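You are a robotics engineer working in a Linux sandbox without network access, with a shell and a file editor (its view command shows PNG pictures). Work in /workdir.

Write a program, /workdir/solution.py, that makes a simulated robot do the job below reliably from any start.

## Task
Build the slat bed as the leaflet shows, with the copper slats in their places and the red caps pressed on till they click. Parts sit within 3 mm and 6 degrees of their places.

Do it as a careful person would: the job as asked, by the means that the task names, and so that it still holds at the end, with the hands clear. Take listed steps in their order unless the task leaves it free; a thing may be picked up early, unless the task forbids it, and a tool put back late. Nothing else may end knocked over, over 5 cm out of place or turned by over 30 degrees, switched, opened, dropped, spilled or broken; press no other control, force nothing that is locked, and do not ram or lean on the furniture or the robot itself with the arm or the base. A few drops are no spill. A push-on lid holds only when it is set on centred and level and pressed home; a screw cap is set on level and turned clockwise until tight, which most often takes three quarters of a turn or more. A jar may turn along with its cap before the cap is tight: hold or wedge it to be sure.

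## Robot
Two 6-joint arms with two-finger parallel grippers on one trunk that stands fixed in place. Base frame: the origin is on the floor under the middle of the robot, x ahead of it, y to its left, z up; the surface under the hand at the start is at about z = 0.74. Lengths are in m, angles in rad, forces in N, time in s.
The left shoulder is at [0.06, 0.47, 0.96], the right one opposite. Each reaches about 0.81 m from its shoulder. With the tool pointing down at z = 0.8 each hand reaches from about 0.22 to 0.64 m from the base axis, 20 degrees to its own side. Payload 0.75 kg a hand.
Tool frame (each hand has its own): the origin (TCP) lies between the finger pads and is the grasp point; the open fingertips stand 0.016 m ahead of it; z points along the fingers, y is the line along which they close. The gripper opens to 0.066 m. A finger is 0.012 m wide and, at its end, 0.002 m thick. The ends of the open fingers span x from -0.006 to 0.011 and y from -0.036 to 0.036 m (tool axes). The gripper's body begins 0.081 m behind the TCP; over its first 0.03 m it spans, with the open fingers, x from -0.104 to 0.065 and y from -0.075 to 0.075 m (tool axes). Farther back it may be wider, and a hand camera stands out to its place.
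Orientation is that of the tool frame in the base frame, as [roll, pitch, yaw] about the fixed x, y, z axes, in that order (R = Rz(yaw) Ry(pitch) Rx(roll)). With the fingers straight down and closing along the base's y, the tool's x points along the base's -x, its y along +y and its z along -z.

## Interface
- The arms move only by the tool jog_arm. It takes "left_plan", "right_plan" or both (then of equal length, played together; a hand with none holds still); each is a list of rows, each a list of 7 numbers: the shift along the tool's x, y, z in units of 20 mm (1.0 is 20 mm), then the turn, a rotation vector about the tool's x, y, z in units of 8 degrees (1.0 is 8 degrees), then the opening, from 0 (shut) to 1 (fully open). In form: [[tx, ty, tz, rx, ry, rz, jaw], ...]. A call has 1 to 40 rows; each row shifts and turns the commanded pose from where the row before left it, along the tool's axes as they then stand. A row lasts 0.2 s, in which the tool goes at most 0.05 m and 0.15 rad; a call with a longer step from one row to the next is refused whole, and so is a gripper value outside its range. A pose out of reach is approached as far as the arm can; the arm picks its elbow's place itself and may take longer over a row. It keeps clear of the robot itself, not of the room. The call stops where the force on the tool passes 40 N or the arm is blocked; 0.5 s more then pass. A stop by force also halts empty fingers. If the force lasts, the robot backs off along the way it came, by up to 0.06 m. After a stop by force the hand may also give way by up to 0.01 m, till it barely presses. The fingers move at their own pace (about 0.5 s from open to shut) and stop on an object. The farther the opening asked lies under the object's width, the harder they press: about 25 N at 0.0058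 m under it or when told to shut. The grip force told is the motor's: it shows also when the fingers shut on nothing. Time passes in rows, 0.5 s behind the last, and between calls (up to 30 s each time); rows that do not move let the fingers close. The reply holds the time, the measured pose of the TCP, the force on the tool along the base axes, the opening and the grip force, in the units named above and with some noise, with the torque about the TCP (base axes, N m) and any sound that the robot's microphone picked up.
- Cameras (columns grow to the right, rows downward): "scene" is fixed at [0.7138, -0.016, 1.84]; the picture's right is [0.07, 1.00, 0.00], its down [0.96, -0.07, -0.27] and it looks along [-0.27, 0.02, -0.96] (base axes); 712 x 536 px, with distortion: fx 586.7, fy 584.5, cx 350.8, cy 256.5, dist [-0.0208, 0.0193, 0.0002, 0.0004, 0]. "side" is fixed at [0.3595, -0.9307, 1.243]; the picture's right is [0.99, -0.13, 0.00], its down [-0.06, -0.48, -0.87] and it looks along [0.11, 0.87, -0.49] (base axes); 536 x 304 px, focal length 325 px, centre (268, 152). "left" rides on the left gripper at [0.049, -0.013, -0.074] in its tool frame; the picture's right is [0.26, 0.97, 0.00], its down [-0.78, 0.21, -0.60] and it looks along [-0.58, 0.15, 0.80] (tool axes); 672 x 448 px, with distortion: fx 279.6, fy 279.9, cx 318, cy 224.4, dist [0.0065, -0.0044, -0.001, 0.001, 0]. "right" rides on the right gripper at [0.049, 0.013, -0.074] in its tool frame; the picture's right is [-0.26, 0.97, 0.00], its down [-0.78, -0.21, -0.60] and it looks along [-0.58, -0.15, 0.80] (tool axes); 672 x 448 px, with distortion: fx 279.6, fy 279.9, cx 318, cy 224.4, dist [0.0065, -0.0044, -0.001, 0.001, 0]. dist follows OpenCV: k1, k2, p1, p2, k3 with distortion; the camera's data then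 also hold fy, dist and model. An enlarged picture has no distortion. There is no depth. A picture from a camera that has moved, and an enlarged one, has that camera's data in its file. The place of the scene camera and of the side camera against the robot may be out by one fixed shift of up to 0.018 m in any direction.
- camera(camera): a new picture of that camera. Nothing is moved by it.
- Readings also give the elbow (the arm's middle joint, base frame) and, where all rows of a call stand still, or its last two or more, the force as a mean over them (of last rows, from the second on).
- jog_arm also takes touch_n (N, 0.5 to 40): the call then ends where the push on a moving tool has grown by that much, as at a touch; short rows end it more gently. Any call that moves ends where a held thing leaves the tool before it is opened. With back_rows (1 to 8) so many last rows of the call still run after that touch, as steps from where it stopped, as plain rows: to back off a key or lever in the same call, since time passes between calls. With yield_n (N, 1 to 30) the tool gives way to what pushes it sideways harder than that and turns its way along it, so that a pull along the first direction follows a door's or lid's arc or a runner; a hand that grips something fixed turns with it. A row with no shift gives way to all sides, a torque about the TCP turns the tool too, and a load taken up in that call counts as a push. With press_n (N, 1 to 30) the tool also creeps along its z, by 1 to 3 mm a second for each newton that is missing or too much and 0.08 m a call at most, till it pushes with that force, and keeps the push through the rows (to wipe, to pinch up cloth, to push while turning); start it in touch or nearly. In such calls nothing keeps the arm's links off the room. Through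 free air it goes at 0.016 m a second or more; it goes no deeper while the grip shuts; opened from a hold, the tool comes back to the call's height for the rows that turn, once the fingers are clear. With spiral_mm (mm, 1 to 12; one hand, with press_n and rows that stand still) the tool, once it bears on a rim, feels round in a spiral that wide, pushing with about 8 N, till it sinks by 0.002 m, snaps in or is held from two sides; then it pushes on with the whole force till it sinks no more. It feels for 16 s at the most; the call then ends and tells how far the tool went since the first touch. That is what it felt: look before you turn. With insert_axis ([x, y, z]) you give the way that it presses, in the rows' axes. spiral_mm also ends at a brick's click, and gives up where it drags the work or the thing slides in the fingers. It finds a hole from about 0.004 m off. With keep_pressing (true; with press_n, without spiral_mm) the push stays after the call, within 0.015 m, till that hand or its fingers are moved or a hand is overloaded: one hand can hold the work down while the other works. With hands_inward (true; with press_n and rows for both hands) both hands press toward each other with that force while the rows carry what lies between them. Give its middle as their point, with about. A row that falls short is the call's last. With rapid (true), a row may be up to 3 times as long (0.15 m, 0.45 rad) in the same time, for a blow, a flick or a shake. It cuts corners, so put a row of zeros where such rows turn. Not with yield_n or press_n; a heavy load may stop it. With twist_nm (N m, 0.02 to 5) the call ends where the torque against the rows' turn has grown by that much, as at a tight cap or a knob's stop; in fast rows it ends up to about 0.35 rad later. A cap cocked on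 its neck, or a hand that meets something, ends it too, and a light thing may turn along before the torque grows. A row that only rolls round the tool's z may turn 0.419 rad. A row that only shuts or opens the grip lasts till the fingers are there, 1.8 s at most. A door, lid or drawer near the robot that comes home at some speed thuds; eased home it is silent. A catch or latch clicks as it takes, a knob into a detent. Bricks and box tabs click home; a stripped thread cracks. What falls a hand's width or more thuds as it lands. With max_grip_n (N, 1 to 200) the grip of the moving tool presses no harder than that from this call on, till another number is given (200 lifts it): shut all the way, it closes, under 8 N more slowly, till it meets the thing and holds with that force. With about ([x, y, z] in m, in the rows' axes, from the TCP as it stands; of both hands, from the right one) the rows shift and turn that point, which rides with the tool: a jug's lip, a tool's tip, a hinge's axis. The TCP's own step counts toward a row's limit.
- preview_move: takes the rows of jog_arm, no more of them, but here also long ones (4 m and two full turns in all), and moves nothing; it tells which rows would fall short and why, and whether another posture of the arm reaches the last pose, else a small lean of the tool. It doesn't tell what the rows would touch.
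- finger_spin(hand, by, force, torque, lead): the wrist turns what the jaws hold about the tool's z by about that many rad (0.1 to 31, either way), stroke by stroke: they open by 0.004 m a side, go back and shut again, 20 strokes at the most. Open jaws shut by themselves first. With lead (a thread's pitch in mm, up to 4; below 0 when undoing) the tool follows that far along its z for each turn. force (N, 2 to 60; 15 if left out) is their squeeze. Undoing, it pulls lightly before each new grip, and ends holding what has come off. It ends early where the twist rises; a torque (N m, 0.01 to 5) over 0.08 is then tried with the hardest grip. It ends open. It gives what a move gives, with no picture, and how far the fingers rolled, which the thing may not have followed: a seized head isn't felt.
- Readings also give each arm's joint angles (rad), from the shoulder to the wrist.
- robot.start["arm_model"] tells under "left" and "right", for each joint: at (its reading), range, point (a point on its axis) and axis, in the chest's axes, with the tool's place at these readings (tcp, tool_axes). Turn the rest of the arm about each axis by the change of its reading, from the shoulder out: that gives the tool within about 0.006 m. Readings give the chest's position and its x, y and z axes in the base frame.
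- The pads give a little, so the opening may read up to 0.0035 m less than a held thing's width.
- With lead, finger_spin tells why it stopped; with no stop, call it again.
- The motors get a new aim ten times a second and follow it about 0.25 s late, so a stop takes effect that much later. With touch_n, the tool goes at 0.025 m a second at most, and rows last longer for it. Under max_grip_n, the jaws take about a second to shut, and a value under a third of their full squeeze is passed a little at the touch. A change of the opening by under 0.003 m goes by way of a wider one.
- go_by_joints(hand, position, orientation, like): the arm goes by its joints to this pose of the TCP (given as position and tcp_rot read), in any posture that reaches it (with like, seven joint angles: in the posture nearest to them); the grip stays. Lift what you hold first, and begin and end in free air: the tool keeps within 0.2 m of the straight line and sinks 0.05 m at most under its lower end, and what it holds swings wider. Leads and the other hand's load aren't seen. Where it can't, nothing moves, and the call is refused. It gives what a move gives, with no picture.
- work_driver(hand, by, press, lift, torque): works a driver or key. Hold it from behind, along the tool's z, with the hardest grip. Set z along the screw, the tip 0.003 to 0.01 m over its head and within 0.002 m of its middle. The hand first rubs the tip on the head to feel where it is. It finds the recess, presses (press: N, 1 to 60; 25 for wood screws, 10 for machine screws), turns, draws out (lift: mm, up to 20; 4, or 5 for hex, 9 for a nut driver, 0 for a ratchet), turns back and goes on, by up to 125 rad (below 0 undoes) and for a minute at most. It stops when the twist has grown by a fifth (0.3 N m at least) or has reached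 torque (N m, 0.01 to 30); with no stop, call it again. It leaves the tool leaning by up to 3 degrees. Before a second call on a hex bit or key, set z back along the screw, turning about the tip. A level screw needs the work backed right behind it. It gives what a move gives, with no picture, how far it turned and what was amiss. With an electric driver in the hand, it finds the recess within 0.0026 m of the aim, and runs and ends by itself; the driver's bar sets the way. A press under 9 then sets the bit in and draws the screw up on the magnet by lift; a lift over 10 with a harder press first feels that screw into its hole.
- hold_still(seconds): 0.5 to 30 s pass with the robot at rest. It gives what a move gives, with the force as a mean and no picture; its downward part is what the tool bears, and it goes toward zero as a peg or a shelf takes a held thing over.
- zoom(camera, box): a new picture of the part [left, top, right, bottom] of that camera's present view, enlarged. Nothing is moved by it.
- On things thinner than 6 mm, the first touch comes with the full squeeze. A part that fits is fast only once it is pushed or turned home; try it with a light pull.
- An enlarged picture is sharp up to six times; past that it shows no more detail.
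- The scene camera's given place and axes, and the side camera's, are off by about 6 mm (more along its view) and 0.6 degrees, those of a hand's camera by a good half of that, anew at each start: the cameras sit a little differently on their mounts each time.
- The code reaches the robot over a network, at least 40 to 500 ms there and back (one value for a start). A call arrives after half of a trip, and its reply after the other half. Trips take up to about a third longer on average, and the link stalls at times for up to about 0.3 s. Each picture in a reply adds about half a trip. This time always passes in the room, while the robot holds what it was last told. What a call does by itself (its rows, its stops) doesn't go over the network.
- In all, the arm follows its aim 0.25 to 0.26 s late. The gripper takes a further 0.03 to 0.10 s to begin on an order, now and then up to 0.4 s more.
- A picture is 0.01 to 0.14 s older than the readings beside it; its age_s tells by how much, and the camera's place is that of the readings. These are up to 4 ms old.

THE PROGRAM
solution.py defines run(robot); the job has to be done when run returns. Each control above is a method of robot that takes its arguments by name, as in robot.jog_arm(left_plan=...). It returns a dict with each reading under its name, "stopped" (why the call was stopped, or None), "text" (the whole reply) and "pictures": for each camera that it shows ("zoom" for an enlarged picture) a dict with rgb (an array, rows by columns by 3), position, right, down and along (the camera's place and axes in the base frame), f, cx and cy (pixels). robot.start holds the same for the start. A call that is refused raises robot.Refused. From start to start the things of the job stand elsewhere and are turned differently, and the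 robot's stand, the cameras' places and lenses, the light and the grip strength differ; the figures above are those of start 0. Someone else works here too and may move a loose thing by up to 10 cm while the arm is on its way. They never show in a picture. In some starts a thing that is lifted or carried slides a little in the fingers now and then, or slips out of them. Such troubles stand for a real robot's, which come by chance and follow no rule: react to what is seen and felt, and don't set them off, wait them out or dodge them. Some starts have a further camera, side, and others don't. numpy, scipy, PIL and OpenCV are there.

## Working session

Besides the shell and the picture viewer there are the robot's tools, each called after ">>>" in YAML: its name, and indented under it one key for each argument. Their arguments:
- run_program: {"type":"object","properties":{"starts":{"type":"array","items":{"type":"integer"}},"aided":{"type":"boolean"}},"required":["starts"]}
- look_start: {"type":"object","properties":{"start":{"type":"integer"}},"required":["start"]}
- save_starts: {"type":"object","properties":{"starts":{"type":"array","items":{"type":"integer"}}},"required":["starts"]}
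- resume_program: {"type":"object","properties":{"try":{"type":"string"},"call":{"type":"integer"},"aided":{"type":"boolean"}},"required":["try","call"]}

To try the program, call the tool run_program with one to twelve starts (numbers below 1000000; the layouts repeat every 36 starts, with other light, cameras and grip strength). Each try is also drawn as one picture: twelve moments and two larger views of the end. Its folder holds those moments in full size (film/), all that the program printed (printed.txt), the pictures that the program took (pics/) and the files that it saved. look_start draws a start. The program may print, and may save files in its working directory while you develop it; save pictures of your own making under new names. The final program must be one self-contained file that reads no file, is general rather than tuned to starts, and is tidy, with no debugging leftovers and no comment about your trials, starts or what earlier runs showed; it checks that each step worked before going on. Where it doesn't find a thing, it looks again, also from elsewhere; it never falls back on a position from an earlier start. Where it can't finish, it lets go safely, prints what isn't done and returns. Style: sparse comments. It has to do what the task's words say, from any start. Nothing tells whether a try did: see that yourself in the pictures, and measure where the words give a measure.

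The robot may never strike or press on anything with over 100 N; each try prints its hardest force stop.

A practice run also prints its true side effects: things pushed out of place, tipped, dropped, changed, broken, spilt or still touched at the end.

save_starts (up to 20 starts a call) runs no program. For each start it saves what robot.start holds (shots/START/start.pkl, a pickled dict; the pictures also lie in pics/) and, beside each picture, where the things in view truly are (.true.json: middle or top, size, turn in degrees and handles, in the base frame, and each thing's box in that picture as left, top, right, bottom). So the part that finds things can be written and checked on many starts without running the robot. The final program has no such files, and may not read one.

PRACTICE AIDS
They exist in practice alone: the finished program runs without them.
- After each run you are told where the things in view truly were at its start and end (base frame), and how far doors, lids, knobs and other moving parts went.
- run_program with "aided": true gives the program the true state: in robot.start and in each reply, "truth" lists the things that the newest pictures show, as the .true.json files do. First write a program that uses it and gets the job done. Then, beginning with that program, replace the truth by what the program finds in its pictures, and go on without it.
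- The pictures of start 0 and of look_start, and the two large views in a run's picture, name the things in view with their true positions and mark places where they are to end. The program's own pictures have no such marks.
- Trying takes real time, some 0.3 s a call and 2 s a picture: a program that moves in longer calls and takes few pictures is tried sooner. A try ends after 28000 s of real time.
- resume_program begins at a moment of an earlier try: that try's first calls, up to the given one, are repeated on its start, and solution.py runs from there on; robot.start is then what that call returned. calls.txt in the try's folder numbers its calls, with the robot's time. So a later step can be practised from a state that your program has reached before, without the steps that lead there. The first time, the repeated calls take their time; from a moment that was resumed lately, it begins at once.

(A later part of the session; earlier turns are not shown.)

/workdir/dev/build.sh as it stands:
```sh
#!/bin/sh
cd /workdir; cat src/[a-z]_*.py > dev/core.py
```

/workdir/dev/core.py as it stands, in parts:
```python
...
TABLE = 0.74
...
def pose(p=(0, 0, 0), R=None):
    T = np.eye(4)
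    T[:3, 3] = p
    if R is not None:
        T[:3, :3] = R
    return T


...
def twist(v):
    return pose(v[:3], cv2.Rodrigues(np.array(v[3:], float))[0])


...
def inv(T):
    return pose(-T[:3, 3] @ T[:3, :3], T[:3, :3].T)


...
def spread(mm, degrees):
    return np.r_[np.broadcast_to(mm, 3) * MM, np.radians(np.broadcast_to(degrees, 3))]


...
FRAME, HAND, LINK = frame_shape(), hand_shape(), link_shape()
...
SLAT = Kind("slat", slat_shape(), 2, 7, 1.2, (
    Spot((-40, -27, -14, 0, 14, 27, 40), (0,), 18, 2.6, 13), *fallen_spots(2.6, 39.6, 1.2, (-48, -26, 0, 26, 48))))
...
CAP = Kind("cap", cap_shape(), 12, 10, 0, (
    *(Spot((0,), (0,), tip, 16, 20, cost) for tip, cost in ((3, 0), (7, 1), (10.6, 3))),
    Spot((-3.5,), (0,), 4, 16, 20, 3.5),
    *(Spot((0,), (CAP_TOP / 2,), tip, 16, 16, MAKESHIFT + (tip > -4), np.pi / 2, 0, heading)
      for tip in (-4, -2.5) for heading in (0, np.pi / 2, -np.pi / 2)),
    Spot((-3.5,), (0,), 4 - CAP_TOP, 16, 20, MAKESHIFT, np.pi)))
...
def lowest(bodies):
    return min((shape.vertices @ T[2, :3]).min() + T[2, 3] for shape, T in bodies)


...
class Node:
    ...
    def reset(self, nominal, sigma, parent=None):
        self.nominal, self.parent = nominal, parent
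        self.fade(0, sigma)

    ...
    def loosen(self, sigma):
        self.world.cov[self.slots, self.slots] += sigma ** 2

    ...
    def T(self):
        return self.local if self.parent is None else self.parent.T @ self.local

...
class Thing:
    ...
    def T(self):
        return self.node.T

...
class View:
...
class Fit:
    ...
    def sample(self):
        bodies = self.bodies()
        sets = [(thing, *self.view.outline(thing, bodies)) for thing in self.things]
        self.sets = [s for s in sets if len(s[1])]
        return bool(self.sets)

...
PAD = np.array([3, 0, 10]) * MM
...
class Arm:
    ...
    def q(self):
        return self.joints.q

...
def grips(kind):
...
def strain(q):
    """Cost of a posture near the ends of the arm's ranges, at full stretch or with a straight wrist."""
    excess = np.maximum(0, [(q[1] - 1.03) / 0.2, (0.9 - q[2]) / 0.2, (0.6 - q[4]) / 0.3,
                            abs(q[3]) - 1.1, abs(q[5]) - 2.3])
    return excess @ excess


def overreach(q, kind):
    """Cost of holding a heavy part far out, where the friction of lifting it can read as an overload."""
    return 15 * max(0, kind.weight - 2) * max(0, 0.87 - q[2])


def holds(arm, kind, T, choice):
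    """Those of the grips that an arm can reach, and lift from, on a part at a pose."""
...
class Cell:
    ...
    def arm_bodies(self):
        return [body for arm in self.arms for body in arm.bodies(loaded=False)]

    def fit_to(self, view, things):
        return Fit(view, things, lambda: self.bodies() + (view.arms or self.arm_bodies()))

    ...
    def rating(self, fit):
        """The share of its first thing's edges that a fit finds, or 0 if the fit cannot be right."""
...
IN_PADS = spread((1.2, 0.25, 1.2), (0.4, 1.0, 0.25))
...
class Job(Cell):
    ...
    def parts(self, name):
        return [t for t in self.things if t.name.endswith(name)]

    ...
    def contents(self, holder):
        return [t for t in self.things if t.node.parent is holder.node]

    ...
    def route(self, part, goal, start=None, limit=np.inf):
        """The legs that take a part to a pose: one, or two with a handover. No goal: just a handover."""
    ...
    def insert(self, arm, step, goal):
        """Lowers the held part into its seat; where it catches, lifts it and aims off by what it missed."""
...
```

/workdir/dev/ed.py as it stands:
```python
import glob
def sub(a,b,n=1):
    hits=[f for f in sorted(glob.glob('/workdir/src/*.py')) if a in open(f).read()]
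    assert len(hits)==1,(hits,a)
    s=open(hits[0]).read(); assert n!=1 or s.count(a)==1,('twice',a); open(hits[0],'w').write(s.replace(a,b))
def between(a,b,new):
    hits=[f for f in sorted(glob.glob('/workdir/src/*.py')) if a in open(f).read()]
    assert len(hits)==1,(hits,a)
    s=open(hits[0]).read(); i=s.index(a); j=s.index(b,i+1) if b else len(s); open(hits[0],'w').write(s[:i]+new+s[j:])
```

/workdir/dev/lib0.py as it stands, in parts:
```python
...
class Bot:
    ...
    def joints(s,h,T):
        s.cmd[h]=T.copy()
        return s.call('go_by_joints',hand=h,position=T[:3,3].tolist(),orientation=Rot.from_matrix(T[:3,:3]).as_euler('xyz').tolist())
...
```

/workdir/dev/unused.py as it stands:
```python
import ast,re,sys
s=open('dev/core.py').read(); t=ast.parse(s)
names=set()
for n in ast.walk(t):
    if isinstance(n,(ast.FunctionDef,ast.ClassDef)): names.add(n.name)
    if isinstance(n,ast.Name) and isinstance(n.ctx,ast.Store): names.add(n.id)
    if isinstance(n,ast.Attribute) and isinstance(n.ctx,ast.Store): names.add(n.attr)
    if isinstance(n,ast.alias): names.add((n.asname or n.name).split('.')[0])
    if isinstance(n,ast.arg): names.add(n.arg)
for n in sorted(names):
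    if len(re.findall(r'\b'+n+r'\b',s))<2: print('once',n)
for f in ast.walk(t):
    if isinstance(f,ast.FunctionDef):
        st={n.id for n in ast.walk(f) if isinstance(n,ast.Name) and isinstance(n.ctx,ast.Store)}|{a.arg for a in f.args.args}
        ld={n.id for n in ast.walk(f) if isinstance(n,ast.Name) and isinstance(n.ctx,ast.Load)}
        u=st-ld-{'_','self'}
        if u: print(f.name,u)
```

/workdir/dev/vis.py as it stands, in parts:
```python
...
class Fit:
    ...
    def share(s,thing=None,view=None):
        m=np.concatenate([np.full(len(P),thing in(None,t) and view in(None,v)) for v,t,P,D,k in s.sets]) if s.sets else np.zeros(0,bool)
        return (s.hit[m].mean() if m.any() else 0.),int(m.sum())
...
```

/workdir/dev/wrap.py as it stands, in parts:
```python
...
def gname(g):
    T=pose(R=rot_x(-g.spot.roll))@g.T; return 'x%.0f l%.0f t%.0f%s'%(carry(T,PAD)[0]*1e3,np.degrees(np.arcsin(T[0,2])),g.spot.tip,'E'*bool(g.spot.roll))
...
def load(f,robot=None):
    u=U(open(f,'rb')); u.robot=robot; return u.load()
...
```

```bash
cd /workdir; cat > /tmp/t1.py <<'EOF'
import sys,json,time
sys.path.insert(0,'/workdir/dev')
import wrap
from wrap import *
job=load('runs/060_start3144/end.pkl')
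d=json.load(open('runs/059_start3144/pics/537_zoom.json')); d=d.get('camera',d) if isinstance(d.get('camera'),dict) else d
d['rgb']=cv2.imread('runs/059_start3144/pics/537_zoom.png')[...,::-1].copy()
print({k:v for k,v in d.items() if k!='rgb'})
for a in job.arms: a.joints.q=a.rest
job.things=[t for t in job.things if t.kind is not CAP]
lens=job.lenses['scene']; lens.reset(pose(), spread((0.3, 0.3, 1), 0.02), job.scene)
v=View(d,lens,job.arm_bodies())
job.frame.node.loosen(spread((1,1,.1),.1))
f=job.fit_to(v,[job.frame]+job.contents(job.frame))
print('share',f.share[job.frame],f.count[job.frame],'low',lowest([(FRAME,f.T)])-TABLE,'rating',job.rating(f),FRAME.usual)
EOF
cat > /tmp/t2.py <<'EOF'
import sys,json,time
sys.path.insert(0,'/workdir/dev')
import wrap
from wrap import *
import itertools
job=load('runs/060_start3166/choose_0458.pkl')
step=job.todo[0]; goal=job.frame.T@step.seat; L,R=job.arms
part=min((t for t in job.parts(step.name) if t.seat is None),key=lambda t:t.T[1,3])
R.joints.q=R.rest
for h in sorted(holds(L,SLAT,goal,[g for g in grips(SLAT) if g.proper]),key=lambda h:h.cost)[:8]: print(gname(h.grip),'%.2f'%h.cost,h.q.round(2).tolist())
L.joints.q=L.rest
for g in grips(SLAT):
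    n=gname(g)
    if g.proper and any(n.startswith(p) for p in('x-40','x-27','x-14')) and n.split()[1] in('l20','l28','l35','l42','l48'):
      out=[]
      for slip in (0,-6,6):
        L.pads.reset(pose(PAD),IN_PADS,L.tool); part.node.reset(inv(g.T@twist(np.r_[0,0,0,0,np.radians(slip),0])@pose(PAD)),spread(0,0),L.pads); L.held,L.grip=part,g
        r=job.route(part,goal); r2=job.route(part,None)
        out.append((slip,r and len(r),bool(r2)))
      print(n,out,flush=True)
EOF
(python /tmp/t1.py 2>&1 | tail -5) & (timeout 60 python /tmp/t2.py 2>&1 | tail -40); wait
```

```text
{'position': [0.76, 0.0834, 2.0457], 'right': [0.2122, 0.9772, 0.0], 'down': [0.9556, -0.2075, -0.2091], 'along': [-0.2044, 0.0444, -0.9779], 'f': 1692.7, 'cx': 551.4, 'cy': 321.1, 'age_s': 0.044}
share 0.812495297294449 399 low -0.0043815850772830345 rating 0.812495297294449 0.66
x-14 l42 t18 0.88 [-1.11, 1.04, 0.89, 0.76, 1.04, -1.55]
x-14 l35 t18 0.95 [-1.08, 1.06, 0.79, 0.58, 1.1, -1.39]
x-27 l35 t18 0.95 [-1.1, 1.03, 0.85, 0.6, 1.08, -1.43]
x0 l42 t18 0.96 [-1.09, 1.07, 0.82, 0.74, 1.05, -1.5]
x27 l-30 t18 1.00 [-1.09, 1.04, 0.8, 0.49, 1.13, 1.79]
x-27 l42 t18 1.13 [-1.13, 1.01, 0.94, 0.77, 1.04, -1.59]
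x40 l-30 t18 1.22 [-1.11, 1.01, 0.86, 0.5, 1.11, 1.76]
x14 l-30 t18 1.26 [-1.07, 1.08, 0.73, 0.48, 1.15, 1.83]
x-40 l20 t18 [(0, 1, False), (-6, 1, True), (6, None, False)]
x-40 l28 t18 [(0, 1, True), (-6, 1, True), (6, 1, True)]
x-40 l35 t18 [(0, 1, True), (-6, 1, True), (6, 1, True)]
x-40 l42 t18 [(0, 1, True), (-6, 1, True), (6, 1, True)]
x-40 l48 t18 [(0, 1, True), (-6, 1, True), (6, 1, True)]
x-27 l20 t18 [(0, None, False), (-6, 1, False), (6, None, False)]
x-27 l28 t18 [(0, 1, True), (-6, 1, True), (6, 1, False)]
x-27 l35 t18 [(0, 1, True), (-6, 2, True), (6, 1, True)]
x-27 l42 t18 [(0, 2, True), (-6, 2, True), (6, 1, True)]
x-27 l48 t18 [(0, 2, True), (-6, 2, True), (6, 2, True)]
x-14 l20 t18 [(0, None, False), (-6, 1, False), (6, None, False)]
x-14 l28 t18 [(0, 1, False), (-6, 1, True), (6, None, False)]
x-14 l35 t18 [(0, 1, True), (-6, 2, True), (6, 1, False)]
x-14 l42 t18 [(0, 2, True), (-6, 2, True), (6, 1, True)]
x-14 l48 t18 [(0, 2, True), (-6, 2, True), (6, 2, True)]
```

```bash
cd /workdir; cat > /tmp/e2.py <<'EOF'
from ed import sub
sub('''            return strain(q) + overreach(q, step.kind)
''','''            return strain(q) + overreach(q, step.kind) if step.kind.weight > LIGHT else 0
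''')
sub('''max(0, kind.weight - 2)''','''max(0, kind.weight - LIGHT)''')
sub('''LEANS = (-30,''','''LIGHT = 2       # N: a part up to this weight may be held at any stretch
LEANS = (-30,''')
EOF
PYTHONPATH=dev python /tmp/e2.py; sh dev/build.sh; cp dev/core.py solution.py; cp dev/core.py dev/final_061.py; cp -r src dev/src_061; awk 'length>120' solution.py; python dev/unused.py; grep -n "LIGHT\b" solution.py; grep -c "INJECT\|wrap\|open(" solution.py; diff dev/final_059.py solution.py; python -c "
import solution,random
random.seed(); l=random.sample(range(36),12); print([36*random.randrange(100,900)+k for k in l],l)"
```

```text
892:SLIGHT = np.array([0.6, 1.5, 1.5, 1.5, 1.5, 1.5]) * MM      # joint moves that are not worth making
1068:            moving = (abs(q - at) > SLIGHT) | ((q - at) * way > 0)
1125:LIGHT = 2       # N: a part up to this weight may be held at any stretch
1164:    return 15 * max(0, kind.weight - LIGHT) * max(0, 0.87 - q[2])
1852:            return strain(q) + overreach(q, step.kind) if step.kind.weight > LIGHT else 0
0
1124a1125
> LIGHT = 2       # N: a part up to this weight may be held at any stretch
1163c1164
<     return 15 * max(0, kind.weight - 2) * max(0, 0.87 - q[2])
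---
>     return 15 * max(0, kind.weight - LIGHT) * max(0, 0.87 - q[2])
1359c1360
<         sunk = lowest([(shape, fit.T)]) < TABLE - 4 * MM
---
>         sunk = lowest([(shape, fit.T)]) < TABLE - (15 if shape is FRAME else 4) * MM      # it may dip over the edge
1533a1535
>         self.adrift = False
1535c1537,1538
<             self.jump(arm, arm.rest)
---
>             with contextlib.suppress(Trouble):      # parking then takes the arm there row by row
>                 self.jump(arm, arm.rest)
1537d1539
<         self.adrift = False
1850c1852
<             return strain(q) + overreach(q, step.kind)
---
>             return strain(q) + overreach(q, step.kind) if step.kind.weight > LIGHT else 0
1906a1909,1912
>     def put_back(self, part):
>         T, holder = part.homes[0]
>         return self.put(part, holder.T @ T if holder else T)
> 
2028a2035,2037
>             elif any(arm.held for arm in self.arms):
>                 self.put_back(loose[0])
>                 self.recover()
2270c2279,2280
<             if not self.match(view, [thing] + self.contents(thing), [(thing.node, ROUGH)]):
---
>             if not self.match(view, [thing] + self.contents(thing), [(thing.node, ROUGH), (thing.node, ROCKED)]):
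>                 thing.homes = [(thing.T, None)]
2311,2314c2321,2322
<                 if arm.held:
<                     part, (T, holder) = arm.held, arm.held.homes[0]
<                     if not self.put(part, holder.T @ T if holder else T):
<                         self.put(part, self.grounded(part.T))
---
>                 if arm.held and not self.put_back(arm.held):
>                     self.put(arm.held, self.grounded(arm.held.T))
[15395, 16840, 12054, 18813, 10738, 22813, 25589, 21476, 30730, 19896, 26763, 5910] [23, 28, 30, 21, 10, 25, 29, 20, 22, 24, 15, 6]
```

>>> run_program:
  starts: [15395,16840,12054,18813,10738,22813,25589,21476,30730,19896,26763,5910]

```text
start 15395: the program ran to its end; ended at 1168 s after 574 calls; force stops 0; side effects: none; picture: runs/061_start15395/film.png
truly, at the start (base frame, m): slat frame middle [0.421, -0.092, 0.773], turned 172.0 degrees; slag pan middle [0.514, -0.504, 0.755], turned 0.0 degrees; slat comb middle [0.463, -0.314, 0.768], turned 0.0 degrees; slat comb middle [0.463, -0.344, 0.768], turned 0.0 degrees; steel slat middle [0.437, 0.231, 0.769], turned 19.0 degrees; steel slat middle [0.446, 0.206, 0.769], turned 19.0 degrees; copper slat middle [0.404, 0.33, 0.769], turned 19.0 degrees; steel slat middle [0.454, 0.182, 0.769], turned 19.0 degrees; copper slat middle [0.412, 0.305, 0.769], turned 19.0 degrees; copper slat middle [0.421, 0.28, 0.769], turned 19.0 degrees; steel slat middle [0.462, 0.157, 0.769], turned 19.0 degrees; copper slat middle [0.429, 0.256, 0.769], turned 19.0 degrees; steel slat middle [0.471, 0.133, 0.769], turned 19.0 degrees; steel slat middle [0.479, 0.108, 0.769], turned 19.0 degrees; fence middle [0.463, -0.387, 0.763], turned 0.0 degrees;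 fence middle [0.462, -0.432, 0.763], turned 0.0 degrees
truly, at the end (base frame, m): slat frame middle [0.421, -0.092, 0.773], turned 172.0 degrees; slag pan middle [0.422, -0.091, 0.757], turned -8.0 degrees; slat comb middle [0.428, -0.038, 0.768], turned -8.0 degrees; slat comb middle [0.414, -0.145, 0.768], turned -8.0 degrees; steel slat middle [0.537, -0.108, 0.79], turned 82.0 degrees; steel slat middle [0.512, -0.104, 0.79], turned 82.0 degrees; copper slat middle [0.485, -0.101, 0.79], turned 82.0 degrees; steel slat middle [0.46, -0.097, 0.79], turned -98.0 degrees; copper slat middle [0.434, -0.093, 0.79], turned 82.0 degrees; copper slat middle [0.409, -0.09, 0.79], turned 82.0 degrees; steel slat middle [0.383, -0.086, 0.79], turned 82.0 degrees; copper slat middle [0.357, -0.083, 0.79], turned 82.0 degrees; steel slat middle [0.331, -0.079, 0.79], turned 82.0 degrees; steel slat middle [0.306, -0.076, 0.79], turned 82.0 degrees; fence middle [0.43, -0.017, 0.808], turned 172.0 degrees; fence middle [0.411, -0.166, 0.808], turned -8.0 degrees
The slat bed is built.

start 16840: the program ran to its end; ended at 1500 s after 671 calls; force stops 0; side effects: none; picture: runs/061_start16840/film.png
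truly, at the start (base frame, m): slat frame middle [0.462, -0.153, 0.773], turned -89.0 degrees; slag pan middle [0.554, -0.544, 0.755], turned 12.0 degrees; slat comb middle [0.463, -0.369, 0.768], turned 12.0 degrees; slat comb middle [0.47, -0.398, 0.768], turned 12.0 degrees; steel slat middle [0.422, 0.18, 0.769], turned 2.0 degrees; steel slat middle [0.423, 0.154, 0.769], turned 2.0 degrees; copper slat middle [0.418, 0.284, 0.769], turned 2.0 degrees; steel slat middle [0.424, 0.128, 0.769], turned 2.0 degrees; copper slat middle [0.419, 0.258, 0.769], turned 2.0 degrees; copper slat middle [0.42, 0.232, 0.769], turned 2.0 degrees; steel slat middle [0.425, 0.102, 0.769], turned 2.0 degrees; copper slat middle [0.421, 0.206, 0.769], turned 2.0 degrees; steel slat middle [0.426, 0.076, 0.769], turned 2.0 degrees; steel slat middle [0.427, 0.05, 0.769], turned 2.0 degrees; fence middle [0.478, -0.441, 0.763], turned 12.0 degrees; fence middle [0.488, -0.485, 0.763], turned 12.0 degrees
truly, at the end (base frame, m): slat frame middle [0.462, -0.153, 0.773], turned -89.0 degrees; slag pan middle [0.462, -0.152, 0.757], turned 91.0 degrees; slat comb middle [0.516, -0.152, 0.768], turned 91.0 degrees; slat comb middle [0.408, -0.153, 0.768], turned 91.0 degrees; steel slat middle [0.464, -0.27, 0.79], turned -179.0 degrees; steel slat middle [0.464, -0.243, 0.79], turned 1.0 degrees; copper slat middle [0.463, -0.218, 0.79], turned 1.0 degrees; steel slat middle [0.463, -0.191, 0.79], turned -179.0 degrees; copper slat middle [0.461, -0.165, 0.79], turned 1.0 degrees; copper slat middle [0.461, -0.14, 0.79], turned 1.0 degrees; steel slat middle [0.462, -0.113, 0.79], turned -179.0 degrees; copper slat middle [0.46, -0.087, 0.79], turned 1.0 degrees; steel slat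 middle [0.46, -0.062, 0.79], turned 1.0 degrees; steel slat middle [0.46, -0.035, 0.79], turned 1.0 degrees; fence middle [0.538, -0.151, 0.808], turned 91.0 degrees; fence middle [0.386, -0.154, 0.808], turned 91.0 degrees
The slat bed is built.

start 12054: the program ran to its end; ended at 1678 s after 656 calls; force stops 0; side effects: none; picture: runs/061_start12054/film.png
truly, at the start (base frame, m): slat frame middle [0.501, -0.105, 0.773], turned -89.0 degrees; slag pan middle [0.537, -0.507, 0.755], turned 0.0 degrees; slat comb middle [0.485, -0.317, 0.768], turned 0.0 degrees; slat comb middle [0.485, -0.347, 0.768], turned 0.0 degrees; steel slat middle [0.556, 0.239, 0.769], turned 8.0 degrees; steel slat middle [0.559, 0.213, 0.769], turned 8.0 degrees; copper slat middle [0.541, 0.342, 0.769], turned 8.0 degrees; steel slat middle [0.563, 0.187, 0.769], turned 8.0 degrees; copper slat middle [0.545, 0.316, 0.769], turned 8.0 degrees; copper slat middle [0.548, 0.29, 0.769], turned 8.0 degrees; steel slat middle [0.567, 0.162, 0.769], turned 8.0 degrees; copper slat middle [0.552, 0.265, 0.769], turned 8.0 degrees; steel slat middle [0.57, 0.136, 0.769], turned 8.0 degrees; steel slat middle [0.574, 0.11, 0.769], turned 8.0 degrees; fence middle [0.485, -0.39, 0.763], turned 0.0 degrees; fence middle [0.485, -0.435, 0.763], turned 0.0 degrees
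truly, at the end (base frame, m): slat frame middle [0.369, -0.085, 0.773], turned -89.0 degrees; slag pan middle [0.369, -0.085, 0.757], turned 91.0 degrees; slat comb middle [0.423, -0.083, 0.768], turned 91.0 degrees; slat comb middle [0.316, -0.085, 0.768], turned 91.0 degrees; steel slat middle [0.373, -0.201, 0.79], turned 1.0 degrees; steel slat middle [0.37, -0.175, 0.79], turned 1.0 degrees; copper slat middle [0.37, -0.149, 0.79], turned -179.0 degrees; steel slat middle [0.37, -0.123, 0.79], turned 1.0 degrees; copper slat middle [0.369, -0.097, 0.79], turned -179.0 degrees; copper slat middle [0.368, -0.072, 0.79], turned 1.0 degrees; steel slat middle [0.369, -0.046, 0.79], turned 1.0 degrees; copper slat middle [0.367, -0.019, 0.79], turned 1.0 degrees; steel slat middle [0.368, 0.007, 0.79], turned 1.0 degrees; steel slat middle [0.366, 0.032, 0.79], turned 1.0 degrees; fence middle [0.444, -0.083, 0.808], turned 91.0 degrees; fence middle [0.293, -0.086, 0.808], turned 91.0 degrees
The slat bed is built.

start 18813: the program ran to its end; ended at 1566 s after 566 calls; force stops 0; side effects: none; picture: runs/061_start18813/film.png
truly, at the start (base frame, m): slat frame middle [0.481, 0.002, 0.773], turned -28.0 degrees; slag pan middle [0.537, -0.407, 0.755], turned 0.0 degrees; slat comb middle [0.485, -0.217, 0.768], turned 0.0 degrees; slat comb middle [0.485, -0.247, 0.768], turned 0.0 degrees; steel slat middle [0.476, 0.333, 0.769], turned 4.0 degrees; steel slat middle [0.477, 0.307, 0.769], turned 4.0 degrees; copper slat middle [0.469, 0.437, 0.769], turned 4.0 degrees; steel slat middle [0.479, 0.281, 0.769], turned 4.0 degrees; copper slat middle [0.471, 0.411, 0.769], turned 4.0 degrees; copper slat middle [0.473,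 0.385, 0.769], turned 4.0 degrees; steel slat middle [0.481, 0.255, 0.769], turned 4.0 degrees; copper slat middle [0.474, 0.359, 0.769], turned 4.0 degrees; steel slat middle [0.482, 0.229, 0.769], turned 4.0 degrees; steel slat middle [0.484, 0.203, 0.769], turned 4.0 degrees; fence middle [0.485, -0.29, 0.763], turned 0.0 degrees; fence middle [0.485, -0.335, 0.763], turned 0.0 degrees
truly, at the end (base frame, m): slat frame middle [0.407, 0.056, 0.773], turned -26.0 degrees; slag pan middle [0.406, 0.056, 0.757], turned 154.0 degrees; slat comb middle [0.486, -0.23, 0.769], turned 0.0 degrees; slat comb middle [0.485, -0.249, 0.769], turned 0.0 degrees; steel slat middle [0.476, 0.333, 0.769], turned 4.0 degrees; steel slat middle [0.477, 0.307, 0.769], turned 4.0 degrees; copper slat middle [0.469, 0.437, 0.769], turned 4.0 degrees; steel slat middle [0.479, 0.281, 0.769], turned 4.0 degrees; copper slat middle [0.471, 0.411, 0.769], turned 4.0 degrees; copper slat middle [0.473, 0.385, 0.769], turned 4.0 degrees; steel slat middle [0.481, 0.255, 0.769], turned 4.0 degrees; copper slat middle [0.474, 0.359, 0.769], turned 4.0 degrees; steel slat middle [0.482, 0.229, 0.769], turned 4.0 degrees; steel slat middle [0.484, 0.203, 0.769], turned 4.0 degrees; fence middle [0.485, -0.29, 0.763], turned 0.0 degrees; fence middle [0.485, -0.335, 0.763], turned 0.0 degrees
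Stopped: cannot find the comb. Not in place: comb, comb, copper slat, copper slat, copper slat, copper slat, steel slat, steel slat, steel slat, steel slat, steel slat, steel slat, fence, fence, cap, cap, cap, cap.

start 10738: the program ran to its end; ended at 1447 s after 680 calls; force stops 0; side effects: none; picture: runs/061_start10738/film.png
truly, at the start (base frame, m): slat frame middle [0.498, -0.024, 0.773], turned -13.0 degrees; slag pan middle [0.537, -0.457, 0.755], turned 0.0 degrees; slat comb middle [0.485, -0.267, 0.768], turned 0.0 degrees; slat comb middle [0.485, -0.297, 0.768], turned 0.0 degrees; steel slat middle [0.442, 0.281, 0.769], turned -6.0 degrees; steel slat middle [0.439, 0.255, 0.769], turned -6.0 degrees; copper slat middle [0.452, 0.385, 0.769], turned -6.0 degrees; steel slat middle [0.437, 0.229, 0.769], turned -6.0 degrees; copper slat middle [0.449, 0.359, 0.769], turned -6.0 degrees; copper slat middle [0.447, 0.333, 0.769], turned -6.0 degrees; steel slat middle [0.434, 0.203, 0.769], turned -6.0 degrees; copper slat middle [0.444, 0.307, 0.769], turned -6.0 degrees; steel slat middle [0.432, 0.178, 0.769], turned -6.0 degrees; steel slat middle [0.429, 0.152, 0.769], turned -6.0 degrees; fence middle [0.524, -0.198, 0.758], turned -1.0 degrees; fence middle [0.481, -0.34, 0.763], turned -175.0 degrees
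truly, at the end (base frame, m): slat frame middle [0.407, 0.015, 0.773], turned -3.0 degrees; slag pan middle [0.407, 0.015, 0.757], turned -3.0 degrees; slat comb middle [0.41, 0.069, 0.768], turned 177.0 degrees; slat comb middle [0.404, -0.038, 0.768], turned -3.0 degrees; steel slat middle [0.524, 0.009, 0.79], turned 86.0 degrees; steel slat middle [0.498, 0.01, 0.79], turned 87.0 degrees; copper slat middle [0.472, 0.012, 0.79], turned 86.0 degrees; steel slat middle [0.446, 0.013, 0.79], turned -93.0 degrees; copper slat middle [0.42, 0.014, 0.79], turned 87.0 degrees; copper slat middle [0.394, 0.017, 0.79], turned -93.0 degrees; steel slat middle [0.368, 0.017, 0.79], turned -93.0 degrees; copper slat middle [0.342, 0.019, 0.79], turned -93.0 degrees; steel slat middle [0.316, 0.021, 0.79], turned -93.0 degrees; steel slat middle [0.29, 0.021, 0.79], turned -93.0 degrees; fence middle [0.412, 0.091, 0.808], turned 177.0 degrees; fence middle [0.403, -0.06, 0.808], turned 177.0 degrees
The slat bed is built.

start 22813: the program ran to its end; ended at 1453 s after 618 calls; force stops 0; side effects: none; picture: runs/061_start22813/film.png
truly, at the start (base frame, m): slat frame middle [0.484, -0.092, 0.773], turned 179.0 degrees; slag pan middle [0.487, -0.557, 0.755], turned 0.0 degrees; slat comb middle [0.435, -0.367, 0.768], turned 0.0 degrees; slat comb middle [0.435, -0.397, 0.768], turned 0.0 degrees; steel slat middle [0.46, 0.177, 0.769], turned -2.0 degrees; steel slat middle [0.459, 0.151, 0.769], turned -2.0 degrees; copper slat middle [0.463, 0.281, 0.769], turned -2.0 degrees; steel slat middle [0.458, 0.125, 0.769], turned -2.0 degrees; copper slat middle [0.462, 0.255, 0.769], turned -2.0 degrees; copper slat middle [0.461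, 0.229, 0.769], turned -2.0 degrees; steel slat middle [0.457, 0.099, 0.769], turned -2.0 degrees; copper slat middle [0.46, 0.203, 0.769], turned -2.0 degrees; steel slat middle [0.456, 0.073, 0.769], turned -2.0 degrees; steel slat middle [0.455, 0.047, 0.769], turned -2.0 degrees; fence middle [0.435, -0.44, 0.763], turned 0.0 degrees; fence middle [0.435, -0.485, 0.763], turned 0.0 degrees
truly, at the end (base frame, m): slat frame middle [0.374, -0.084, 0.773], turned 179.0 degrees; slag pan middle [0.373, -0.085, 0.757], turned -1.0 degrees; slat comb middle [0.374, -0.03, 0.768], turned -1.0 degrees; slat comb middle [0.373, -0.138, 0.768], turned -1.0 degrees; steel slat middle [0.491, -0.085, 0.79], turned -91.0 degrees; steel slat middle [0.465, -0.085, 0.79], turned -91.0 degrees; copper slat middle [0.439, -0.085, 0.79], turned 89.0 degrees; steel slat middle [0.413, -0.085, 0.79], turned -91.0 degrees; copper slat middle [0.387, -0.084, 0.79], turned 89.0 degrees; copper slat middle [0.361, -0.083, 0.79], turned 89.0 degrees; steel slat middle [0.335, -0.084, 0.79], turned -91.0 degrees; copper slat middle [0.309, -0.083, 0.79], turned -91.0 degrees; steel slat middle [0.283, -0.083, 0.79], turned -91.0 degrees; steel slat middle [0.257, -0.083, 0.79], turned -91.0 degrees; fence middle [0.375, -0.009, 0.808], turned -1.0 degrees; fence middle [0.373, -0.16, 0.808], turned -1.0 degrees
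The slat bed is built.

start 25589: the program ran to its end; ended at 1628 s after 628 calls; force stops 0; side effects: none; picture: runs/061_start25589/film.png
truly, at the start (base frame, m): slat frame middle [0.551, -0.018, 0.773], turned -1.0 degrees; slag pan middle [0.536, -0.527, 0.75], turned 178.0 degrees; slat comb middle [0.558, -0.199, 0.768], turned -3.0 degrees; slat comb middle [0.556, -0.229, 0.768], turned -3.0 degrees; steel slat middle [0.542, 0.337, 0.769], turned 7.0 degrees; steel slat middle [0.546, 0.311, 0.769], turned 7.0 degrees; copper slat middle [0.529, 0.44, 0.769], turned 7.0 degrees; steel slat middle [0.549, 0.285, 0.769], turned 7.0 degrees; copper slat middle [0.532, 0.414, 0.769], turned 7.0 degrees; copper slat middle [0.536, 0.388, 0.769], turned 7.0 degrees; steel slat middle [0.552, 0.259, 0.769], turned 7.0 degrees; copper slat middle [0.539, 0.363, 0.769], turned 7.0 degrees; steel slat middle [0.556, 0.234, 0.769], turned 7.0 degrees; steel slat middle [0.559, 0.208, 0.769], turned 7.0 degrees; fence middle [0.553, -0.272, 0.763], turned -3.0 degrees; fence middle [0.55, -0.317, 0.763], turned -3.0 degrees
truly, at the end (base frame, m): slat frame middle [0.413, 0.021, 0.771], turned -1.0 degrees; slag pan middle [0.413, 0.02, 0.755], turned 179.0 degrees; slat comb middle [0.414, 0.075, 0.767], turned 179.0 degrees; slat comb middle [0.413, -0.033, 0.767], turned -1.0 degrees; steel slat middle [0.53, 0.019, 0.79], turned -91.0 degrees; steel slat middle [0.504, 0.02, 0.79], turned -91.0 degrees; copper slat middle [0.478, 0.02, 0.789], turned 89.0 degrees; steel slat middle [0.452, 0.021, 0.789], turned -91.0 degrees; copper slat middle [0.426, 0.021, 0.788], turned -91.0 degrees; copper slat middle [0.4, 0.022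, 0.788], turned -91.0 degrees; steel slat middle [0.374, 0.022, 0.788], turned -91.0 degrees; copper slat middle [0.348, 0.022, 0.787], turned -91.0 degrees; steel slat middle [0.322, 0.023, 0.787], turned -91.0 degrees; steel slat middle [0.296, 0.023, 0.787], turned -91.0 degrees; fence middle [0.414, 0.096, 0.806], turned 179.0 degrees; fence middle [0.411, -0.055, 0.806], turned -1.0 degrees
The slat bed is built.

start 21476: the program ran to its end; ended at 1368 s after 588 calls; force stops 0; side effects: none; picture: runs/061_start21476/film.png
truly, at the start (base frame, m): slat frame middle [0.514, 0.034, 0.773], turned -89.0 degrees; slag pan middle [0.537, -0.357, 0.755], turned 0.0 degrees; slat comb middle [0.485, -0.167, 0.768], turned 0.0 degrees; slat comb middle [0.485, -0.197, 0.768], turned 0.0 degrees; steel slat middle [0.539, 0.373, 0.769], turned -8.0 degrees; steel slat middle [0.535, 0.348, 0.769], turned -8.0 degrees; copper slat middle [0.554, 0.476, 0.769], turned -8.0 degrees; steel slat middle [0.531, 0.322, 0.769], turned -8.0 degrees; copper slat middle [0.55, 0.451, 0.769], turned -8.0 degrees; copper slat middle [0.546, 0.425, 0.769], turned -8.0 degrees; steel slat middle [0.528, 0.296, 0.769], turned -8.0 degrees; copper slat middle [0.543, 0.399, 0.769], turned -8.0 degrees; steel slat middle [0.524, 0.271, 0.769], turned -8.0 degrees; steel slat middle [0.52, 0.245, 0.769], turned -8.0 degrees; fence middle [0.485, -0.24, 0.763], turned 0.0 degrees; fence middle [0.485, -0.285, 0.763], turned 0.0 degrees
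truly, at the end (base frame, m): slat frame middle [0.362, 0.053, 0.773], turned -89.0 degrees; slag pan middle [0.364, 0.053, 0.757], turned 91.0 degrees; slat comb middle [0.417, 0.054, 0.768], turned 91.0 degrees; slat comb middle [0.309, 0.051, 0.768], turned 91.0 degrees; steel slat middle [0.364, -0.065, 0.79], turned -179.0 degrees; steel slat middle [0.364, -0.039, 0.79], turned 1.0 degrees; copper slat middle [0.363, -0.013, 0.79], turned 1.0 degrees; steel slat middle [0.363, 0.014, 0.79], turned 1.0 degrees; copper slat middle [0.363, 0.039, 0.79], turned 1.0 degrees; copper slat middle [0.363, 0.066, 0.79], turned 1.0 degrees; steel slat middle [0.362, 0.091, 0.79], turned 1.0 degrees; copper slat middle [0.362, 0.117, 0.79], turned 1.0 degrees; steel slat middle [0.361, 0.143, 0.79], turned 1.0 degrees; steel slat middle [0.361, 0.169, 0.79], turned 1.0 degrees; fence middle [0.438, 0.055, 0.808], turned -89.0 degrees; fence middle [0.287, 0.051, 0.808], turned 91.0 degrees
The slat bed is built.

start 30730: the program ran to its end; ended at 1258 s after 603 calls; force stops 0; side effects: none; picture: runs/061_start30730/film.png
truly, at the start (base frame, m): slat frame middle [0.541, -0.09, 0.773], turned 167.0 degrees; slag pan middle [0.601, -0.461, 0.755], turned 1.0 degrees; slat comb middle [0.546, -0.272, 0.768], turned 1.0 degrees; slat comb middle [0.546, -0.302, 0.768], turned 1.0 degrees; steel slat middle [0.515, 0.28, 0.769], turned -14.0 degrees; steel slat middle [0.508, 0.255, 0.769], turned -14.0 degrees; copper slat middle [0.54, 0.381, 0.769], turned -14.0 degrees; steel slat middle [0.502, 0.229, 0.769], turned -14.0 degrees; copper slat middle [0.534, 0.355, 0.769], turned -14.0 degrees; copper slat middle [0.527, 0.33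, 0.769], turned -14.0 degrees; steel slat middle [0.496, 0.204, 0.769], turned -14.0 degrees; copper slat middle [0.521, 0.305, 0.769], turned -14.0 degrees; steel slat middle [0.489, 0.179, 0.769], turned -14.0 degrees; steel slat middle [0.483, 0.154, 0.769], turned -14.0 degrees; fence middle [0.547, -0.345, 0.763], turned 1.0 degrees; fence middle [0.548, -0.39, 0.763], turned 1.0 degrees
truly, at the end (base frame, m): slat frame middle [0.441, -0.103, 0.773], turned 167.0 degrees; slag pan middle [0.441, -0.102, 0.757], turned -13.0 degrees; slat comb middle [0.453, -0.049, 0.768], turned -13.0 degrees; slat comb middle [0.428, -0.155, 0.768], turned -13.0 degrees; steel slat middle [0.555, -0.13, 0.79], turned 77.0 degrees; steel slat middle [0.53, -0.123, 0.79], turned 77.0 degrees; copper slat middle [0.504, -0.117, 0.79], turned 77.0 degrees; steel slat middle [0.478, -0.112, 0.79], turned -103.0 degrees; copper slat middle [0.453, -0.106, 0.79], turned 77.0 degrees; copper slat middle [0.428, -0.1, 0.79], turned 77.0 degrees; steel slat middle [0.403, -0.093, 0.79], turned -104.0 degrees; copper slat middle [0.377, -0.086, 0.79], turned 77.0 degrees; steel slat middle [0.352, -0.081, 0.79], turned -103.0 degrees; steel slat middle [0.327, -0.074, 0.79], turned -103.0 degrees; fence middle [0.459, -0.028, 0.808], turned 167.0 degrees; fence middle [0.424, -0.176, 0.808], turned -13.0 degrees
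The slat bed is built.

start 19896: the program ran to its end; ended at 1960 s after 739 calls; force stops 0; side effects: none; picture: runs/061_start19896/film.png
truly, at the start (base frame, m): slat frame middle [0.503, -0.023, 0.773], turned 21.0 degrees; slag pan middle [0.603, -0.403, 0.755], turned 2.0 degrees; slat comb middle [0.544, -0.215, 0.768], turned 2.0 degrees; slat comb middle [0.545, -0.245, 0.768], turned 2.0 degrees; steel slat middle [0.594, 0.326, 0.769], turned 14.0 degrees; steel slat middle [0.6, 0.301, 0.769], turned 14.0 degrees; copper slat middle [0.568, 0.427, 0.769], turned 14.0 degrees; steel slat middle [0.607, 0.276, 0.769], turned 14.0 degrees; copper slat middle [0.574, 0.401, 0.769], turned 14.0 degrees; copper slat middle [0.581, 0.376, 0.769], turned 14.0 degrees; steel slat middle [0.613, 0.25, 0.769], turned 14.0 degrees; copper slat middle [0.587, 0.351, 0.769], turned 14.0 degrees; steel slat middle [0.62, 0.225, 0.769], turned 14.0 degrees; steel slat middle [0.626, 0.2, 0.769], turned 14.0 degrees; fence middle [0.547, -0.288, 0.763], turned 2.0 degrees; fence middle [0.548, -0.333, 0.763], turned 2.0 degrees
truly, at the end (base frame, m): slat frame middle [0.423, -0.023, 0.773], turned 21.0 degrees; slag pan middle [0.424, -0.022, 0.757], turned 21.0 degrees; slat comb middle [0.404, 0.027, 0.768], turned 21.0 degrees; slat comb middle [0.443, -0.073, 0.768], turned 21.0 degrees; steel slat middle [0.532, 0.02, 0.79], turned -69.0 degrees; steel slat middle [0.508, 0.01, 0.79], turned -69.0 degrees; copper slat middle [0.484, 0.0, 0.79], turned 111.0 degrees; steel slat middle [0.46, -0.009, 0.79], turned -69.0 degrees; copper slat middle [0.435, -0.018, 0.79], turned -69.0 degrees; copper slat middle [0.411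, -0.027, 0.79], turned -69.0 degrees; steel slat middle [0.387, -0.037, 0.79], turned -69.0 degrees; copper slat middle [0.363, -0.047, 0.79], turned -69.0 degrees; steel slat middle [0.339, -0.056, 0.79], turned -69.0 degrees; steel slat middle [0.315, -0.066, 0.79], turned -69.0 degrees; fence middle [0.395, 0.048, 0.808], turned 21.0 degrees; fence middle [0.451, -0.094, 0.808], turned 21.0 degrees
The slat bed is built.

start 26763: the program ran to its end; ended at 1456 s after 626 calls; force stops 0; side effects: none; picture: runs/061_start26763/film.png
truly, at the start (base frame, m): slat frame middle [0.504, -0.014, 0.773], turned 175.0 degrees; slag pan middle [0.537, -0.407, 0.755], turned 0.0 degrees; slat comb middle [0.485, -0.217, 0.768], turned 0.0 degrees; slat comb middle [0.485, -0.247, 0.768], turned 0.0 degrees; steel slat middle [0.528, 0.333, 0.769], turned 4.0 degrees; steel slat middle [0.53, 0.307, 0.769], turned 4.0 degrees; copper slat middle [0.52, 0.437, 0.769], turned 4.0 degrees; steel slat middle [0.532, 0.281, 0.769], turned 4.0 degrees; copper slat middle [0.522, 0.411, 0.769], turned 4.0 degrees; copper slat middle [0.524, 0.385, 0.769], turned 4.0 degrees; steel slat middle [0.534, 0.255, 0.769], turned 4.0 degrees; copper slat middle [0.526, 0.359, 0.769], turned 4.0 degrees; steel slat middle [0.536, 0.229, 0.769], turned 4.0 degrees; steel slat middle [0.538, 0.203, 0.769], turned 4.0 degrees; fence middle [0.485, -0.29, 0.763], turned 0.0 degrees; fence middle [0.485, -0.335, 0.763], turned 0.0 degrees
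truly, at the end (base frame, m): slat frame middle [0.406, 0.028, 0.773], turned 175.0 degrees; slag pan middle [0.405, 0.028, 0.757], turned -5.0 degrees; slat comb middle [0.41, 0.082, 0.768], turned 175.0 degrees; slat comb middle [0.401, -0.026, 0.768], turned -5.0 degrees; steel slat middle [0.523, 0.019, 0.79], turned 85.0 degrees; steel slat middle [0.497, 0.021, 0.79], turned 85.0 degrees; copper slat middle [0.471, 0.023, 0.79], turned -95.0 degrees; steel slat middle [0.445, 0.025, 0.79], turned -95.0 degrees; copper slat middle [0.419, 0.027, 0.79], turned -95.0 degrees; copper slat middle [0.393, 0.029, 0.79], turned -95.0 degrees; steel slat middle [0.367, 0.03, 0.79], turned -95.0 degrees; copper slat middle [0.341, 0.034, 0.79], turned -95.0 degrees; steel slat middle [0.315, 0.035, 0.79], turned -95.0 degrees; steel slat middle [0.289, 0.038, 0.79], turned -94.0 degrees; fence middle [0.411, 0.104, 0.808], turned -5.0 degrees; fence middle [0.399, -0.047, 0.808], turned -5.0 degrees
The slat bed is built.

start 5910: the program ran to its end; ended at 1393 s after 618 calls; force stops 0; side effects: none; picture: runs/061_start5910/film.png
truly, at the start (base frame, m): slat frame middle [0.547, 0.045, 0.773], turned -142.0 degrees; slag pan middle [0.637, -0.357, 0.755], turned 0.0 degrees; slat comb middle [0.585, -0.167, 0.768], turned 0.0 degrees; slat comb middle [0.585, -0.197, 0.768], turned 0.0 degrees; steel slat middle [0.588, 0.379, 0.769], turned 0.0 degrees; steel slat middle [0.588, 0.353, 0.769], turned 0.0 degrees; copper slat middle [0.587, 0.483, 0.769], turned 0.0 degrees; steel slat middle [0.588, 0.327, 0.769], turned 0.0 degrees; copper slat middle [0.587, 0.457, 0.769], turned 0.0 degrees; copper slat middle [0.587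, 0.431, 0.769], turned 0.0 degrees; steel slat middle [0.589, 0.301, 0.769], turned 0.0 degrees; copper slat middle [0.588, 0.405, 0.769], turned 0.0 degrees; steel slat middle [0.589, 0.275, 0.769], turned 0.0 degrees; steel slat middle [0.589, 0.249, 0.769], turned 0.0 degrees; fence middle [0.585, -0.24, 0.763], turned 0.0 degrees; fence middle [0.585, -0.285, 0.763], turned 0.0 degrees
truly, at the end (base frame, m): slat frame middle [0.458, 0.045, 0.773], turned -141.0 degrees; slag pan middle [0.458, 0.045, 0.757], turned 38.0 degrees; slat comb middle [0.424, 0.087, 0.768], turned 39.0 degrees; slat comb middle [0.492, 0.003, 0.768], turned 39.0 degrees; steel slat middle [0.549, 0.118, 0.79], turned -51.0 degrees; steel slat middle [0.529, 0.102, 0.79], turned -51.0 degrees; copper slat middle [0.509, 0.085, 0.79], turned -52.0 degrees; steel slat middle [0.489, 0.069, 0.79], turned -51.0 degrees; copper slat middle [0.468, 0.053, 0.79], turned -51.0 degrees; copper slat middle [0.448, 0.037, 0.79], turned -51.0 degrees; steel slat middle [0.428, 0.021, 0.79], turned -51.0 degrees; copper slat middle [0.407, 0.004, 0.79], turned -52.0 degrees; steel slat middle [0.387, -0.012, 0.79], turned -52.0 degrees; steel slat middle [0.366, -0.028, 0.79], turned -51.0 degrees; fence middle [0.411, 0.104, 0.808], turned 39.0 degrees; fence middle [0.505, -0.015, 0.808], turned 39.0 degrees
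The slat bed is built.
```

```bash
cd /workdir; cat dev/meas.py dev/ends.py; cat > dev/end061.txt <<'EOF'
15395;421 -92 773 172;422 -91 757 -8;428 -38 768 -8;414 -145 768 -8;537 -108 790 82;512 -104 790 82;485 -101 790 82;460 -97 790 -98;434 -93 790 82;409 -90 790 82;383 -86 790 82;357 -83 790 82;331 -79 790 82;306 -76 790 82;430 -17 808 172;411 -166 808 -8
16840;462 -153 773 -89;462 -152 757 91;516 -152 768 91;408 -153 768 91;464 -270 790 -179;464 -243 790 1;463 -218 790 1;463 -191 790 -179;461 -165 790 1;461 -140 790 1;462 -113 790 -179;460 -87 790 1;460 -62 790 1;460 -35 790 1;538 -151 808 91;386 -154 808 91
12054;369 -85 773 -89;369 -85 757 91;423 -83 768 91;316 -85 768 91;373 -201 790 1;370 -175 790 1;370 -149 790 -179;370 -123 790 1;369 -97 790 -179;368 -72 790 1;369 -46 790 1;367 -19 790 1;368 7 790 1;366 32 790 1;444 -83 808 91;293 -86 808 91
10738;407 15 773 -3;407 15 757 -3;410 69 768 177;404 -38 768 -3;524 9 790 86;498 10 790 87;472 12 790 86;446 13 790 -93;420 14 790 87;394 17 790 -93;368 17 790 -93;342 19 790 -93;316 21 790 -93;290 21 790 -93;412 91 808 177;403 -60 808 177
22813;374 -84 773 179;373 -85 757 -1;374 -30 768 -1;373 -138 768 -1;491 -85 790 -91;465 -85 790 -91;439 -85 790 89;413 -85 790 -91;387 -84 790 89;361 -83 790 89;335 -84 790 -91;309 -83 790 -91;283 -83 790 -91;257 -83 790 -91;375 -9 808 -1;373 -160 808 -1
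25589;413 21 771 -1;413 20 755 179;414 75 767 179;413 -33 767 -1;530 19 790 -91;504 20 790 -91;478 20 789 89;452 21 789 -91;426 21 788 -91;400 22 788 -91;374 22 788 -91;348 22 787 -91;322 23 787 -91;296 23 787 -91;414 96 806 179;411 -55 806 -1
21476;362 53 773 -89;364 53 757 91;417 54 768 91;309 51 768 91;364 -65 790 -179;364 -39 790 1;363 -13 790 1;363 14 790 1;363 39 790 1;363 66 790 1;362 91 790 1;362 117 790 1;361 143 790 1;361 169 790 1;438 55 808 -89;287 51 808 91
30730;441 -103 773 167;441 -102 757 -13;453 -49 768 -13;428 -155 768 -13;555 -130 790 77;530 -123 790 77;504 -117 790 77;478 -112 790 -103;453 -106 790 77;428 -100 790 77;403 -93 790 -104;377 -86 790 77;352 -81 790 -103;327 -74 790 -103;459 -28 808 167;424 -176 808 -13
19896;423 -23 773 21;424 -22 757 21;404 27 768 21;443 -73 768 21;532 20 790 -69;508 10 790 -69;484 0 790 111;460 -9 790 -69;435 -18 790 -69;411 -27 790 -69;387 -37 790 -69;363 -47 790 -69;339 -56 790 -69;315 -66 790 -69;395 48 808 21;451 -94 808 21
26763;406 28 773 175;405 28 757 -5;410 82 768 175;401 -26 768 -5;523 19 790 85;497 21 790 85;471 23 790 -95;445 25 790 -95;419 27 790 -95;393 29 790 -95;367 30 790 -95;341 34 790 -95;315 35 790 -95;289 38 790 -94;411 104 808 -5;399 -47 808 -5
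5910;458 45 773 -141;458 45 757 38;424 87 768 39;492 3 768 39;549 118 790 -51;529 102 790 -51;509 85 790 -52;489 69 790 -51;468 53 790 -51;448 37 790 -51;428 21 790 -51;407 4 790 -52;387 -12 790 -52;366 -28 790 -51;411 104 808 39;505 -15 808 39
EOF
python dev/meas.py dev/end061.txt; python dev/ends.py 061 dev/end061.txt; cmp solution.py dev/final_061.py && cmp solution.py runs/061_start5910/solution.py && echo same
```

```text
import sys, numpy as np
# per line: start; frame x y z yaw; pan; 2 combs; 10 slats; 2 fences (mm, degrees)
for line in open(sys.argv[1]):
    if not line.strip(): continue
    s,*g=line.split(';'); g=[np.array(x.split(),float) for x in g]
    f=g[0]; a=np.radians(f[3]); R=np.array([[np.cos(a),np.sin(a)],[-np.sin(a),np.cos(a)]])
    loc=[np.r_[R@(p[:2]-f[:2]),p[2]-f[2],p[3]-f[3]] for p in g[1:]]
    sg=np.sign(loc[3][0])
    want=[(0,0,-16,0)]+[(0,np.sign(l[1])*53.5,-5,0) for l in loc[1:3]]+[(sg*(117-26*i),0,17,90) for i in range(10)]+[(0,np.sign(l[1])*75.5,35,0) for l in loc[13:]]
    e=np.array(loc)-np.array(want); e[:,3]=(e[:,3]+90)%180-90
    d=np.linalg.norm(e[:,:3],axis=1)
    print(s,'pan %.1f combs %.1f slats %.1f fences %.1f  turn %.0f'%(d[0],d[1:3].max(),d[3:13].max(),d[13:].max(),abs(e[:,3]).max()),'slot1 side',sg, 'worst slat',e[3+d[3:13].argmax(),:3].round(1))
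import sys,glob,json,numpy as np
from PIL import Image, ImageDraw
run=sys.argv[1]; ends={l.split(';')[0]:np.array(l.split(';')[1].split(),float) for l in open(sys.argv[2]) if l.strip()}
tiles=[]
for s,f in ends.items():
    d=f'runs/{run}_start{s}'
    im=Image.open(sorted(glob.glob(d+'/film/*'))[-1]).convert('RGB'); a=np.asarray(im).astype(int)
    cam=json.load(open(sorted(glob.glob(d+'/pics/*_scene.json'))[-1]))
    v=f[:3]/1000-np.array(cam['position']); z=v@cam['along']
    u=cam['f']*(v@cam['right'])/z+cam['cx']; w=cam['f']*(v@cam['down'])/z+cam['cy']
    W,H=Image.open(sorted(glob.glob(d+'/pics/*_scene.png'))[-1]).size
    k=min(640/W,400/H); u=u*k+(640-W*k)/2; w=w*k+(400-H*k)/2
    r=0.19*cam['f']/z*k
    t=im.crop((int(u-r),int(w-r),int(u+r),int(w+r))).resize((400,400),Image.LANCZOS); ImageDraw.Draw(t).text((4,4),s,fill='white'); tiles.append(t)
M=Image.new('RGB',(1600,400*((len(tiles)+3)//4)))
for i,t in enumerate(tiles): M.paste(t,(i%4*400,i//4*400))
M.save(f'v/ends{run}.png')
15395 pan 1.4 combs 1.1 slats 1.1 fences 1.5  turn 0 slot1 side -1.0 worst slat [-0.8 -0.8  0. ]
16840 pan 1.0 combs 1.1 slats 1.6 fences 0.9  turn 0 slot1 side 1.0 worst slat [-1.  -1.2  0. ]
12054 pan 0.0 combs 1.2 slats 2.2 fences 0.8  turn 0 slot1 side 1.0 worst slat [-0.9  2.   0. ]
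10738 pan 0.0 combs 0.6 slats 1.3 fences 1.2  turn 1 slot1 side 1.0 worst slat [-0.1  1.3  0. ]
22813 pan 1.4 combs 1.1 slats 1.0 fences 0.6  turn 0 slot1 side -1.0 worst slat [ 0. -1.  0.]
25589 pan 1.0 combs 1.5 slats 2.1 fences 0.9  turn 0 slot1 side 1.0 worst slat [0.  0.6 2. ]
21476 pan 2.0 combs 1.5 slats 1.5 fences 0.9  turn 0 slot1 side 1.0 worst slat [1.  1.1 0. ]
30730 pan 1.0 combs 1.9 slats 2.7 fences 1.8  turn 1 slot1 side -1.0 worst slat [ 0.6 -2.6  0. ]
19896 pan 1.4 combs 0.8 slats 1.6 fences 1.1  turn 0 slot1 side 1.0 worst slat [ 0.8 -1.4  0. ]
26763 pan 1.0 combs 1.0 slats 1.4 fences 1.8  turn 1 slot1 side -1.0 worst slat [0.  1.4 0. ]
5910 pan 0.0 combs 0.5 slats 1.2 fences 1.4  turn 1 slot1 side -1.0 worst slat [ 0.4 -1.2  0. ]
same
```

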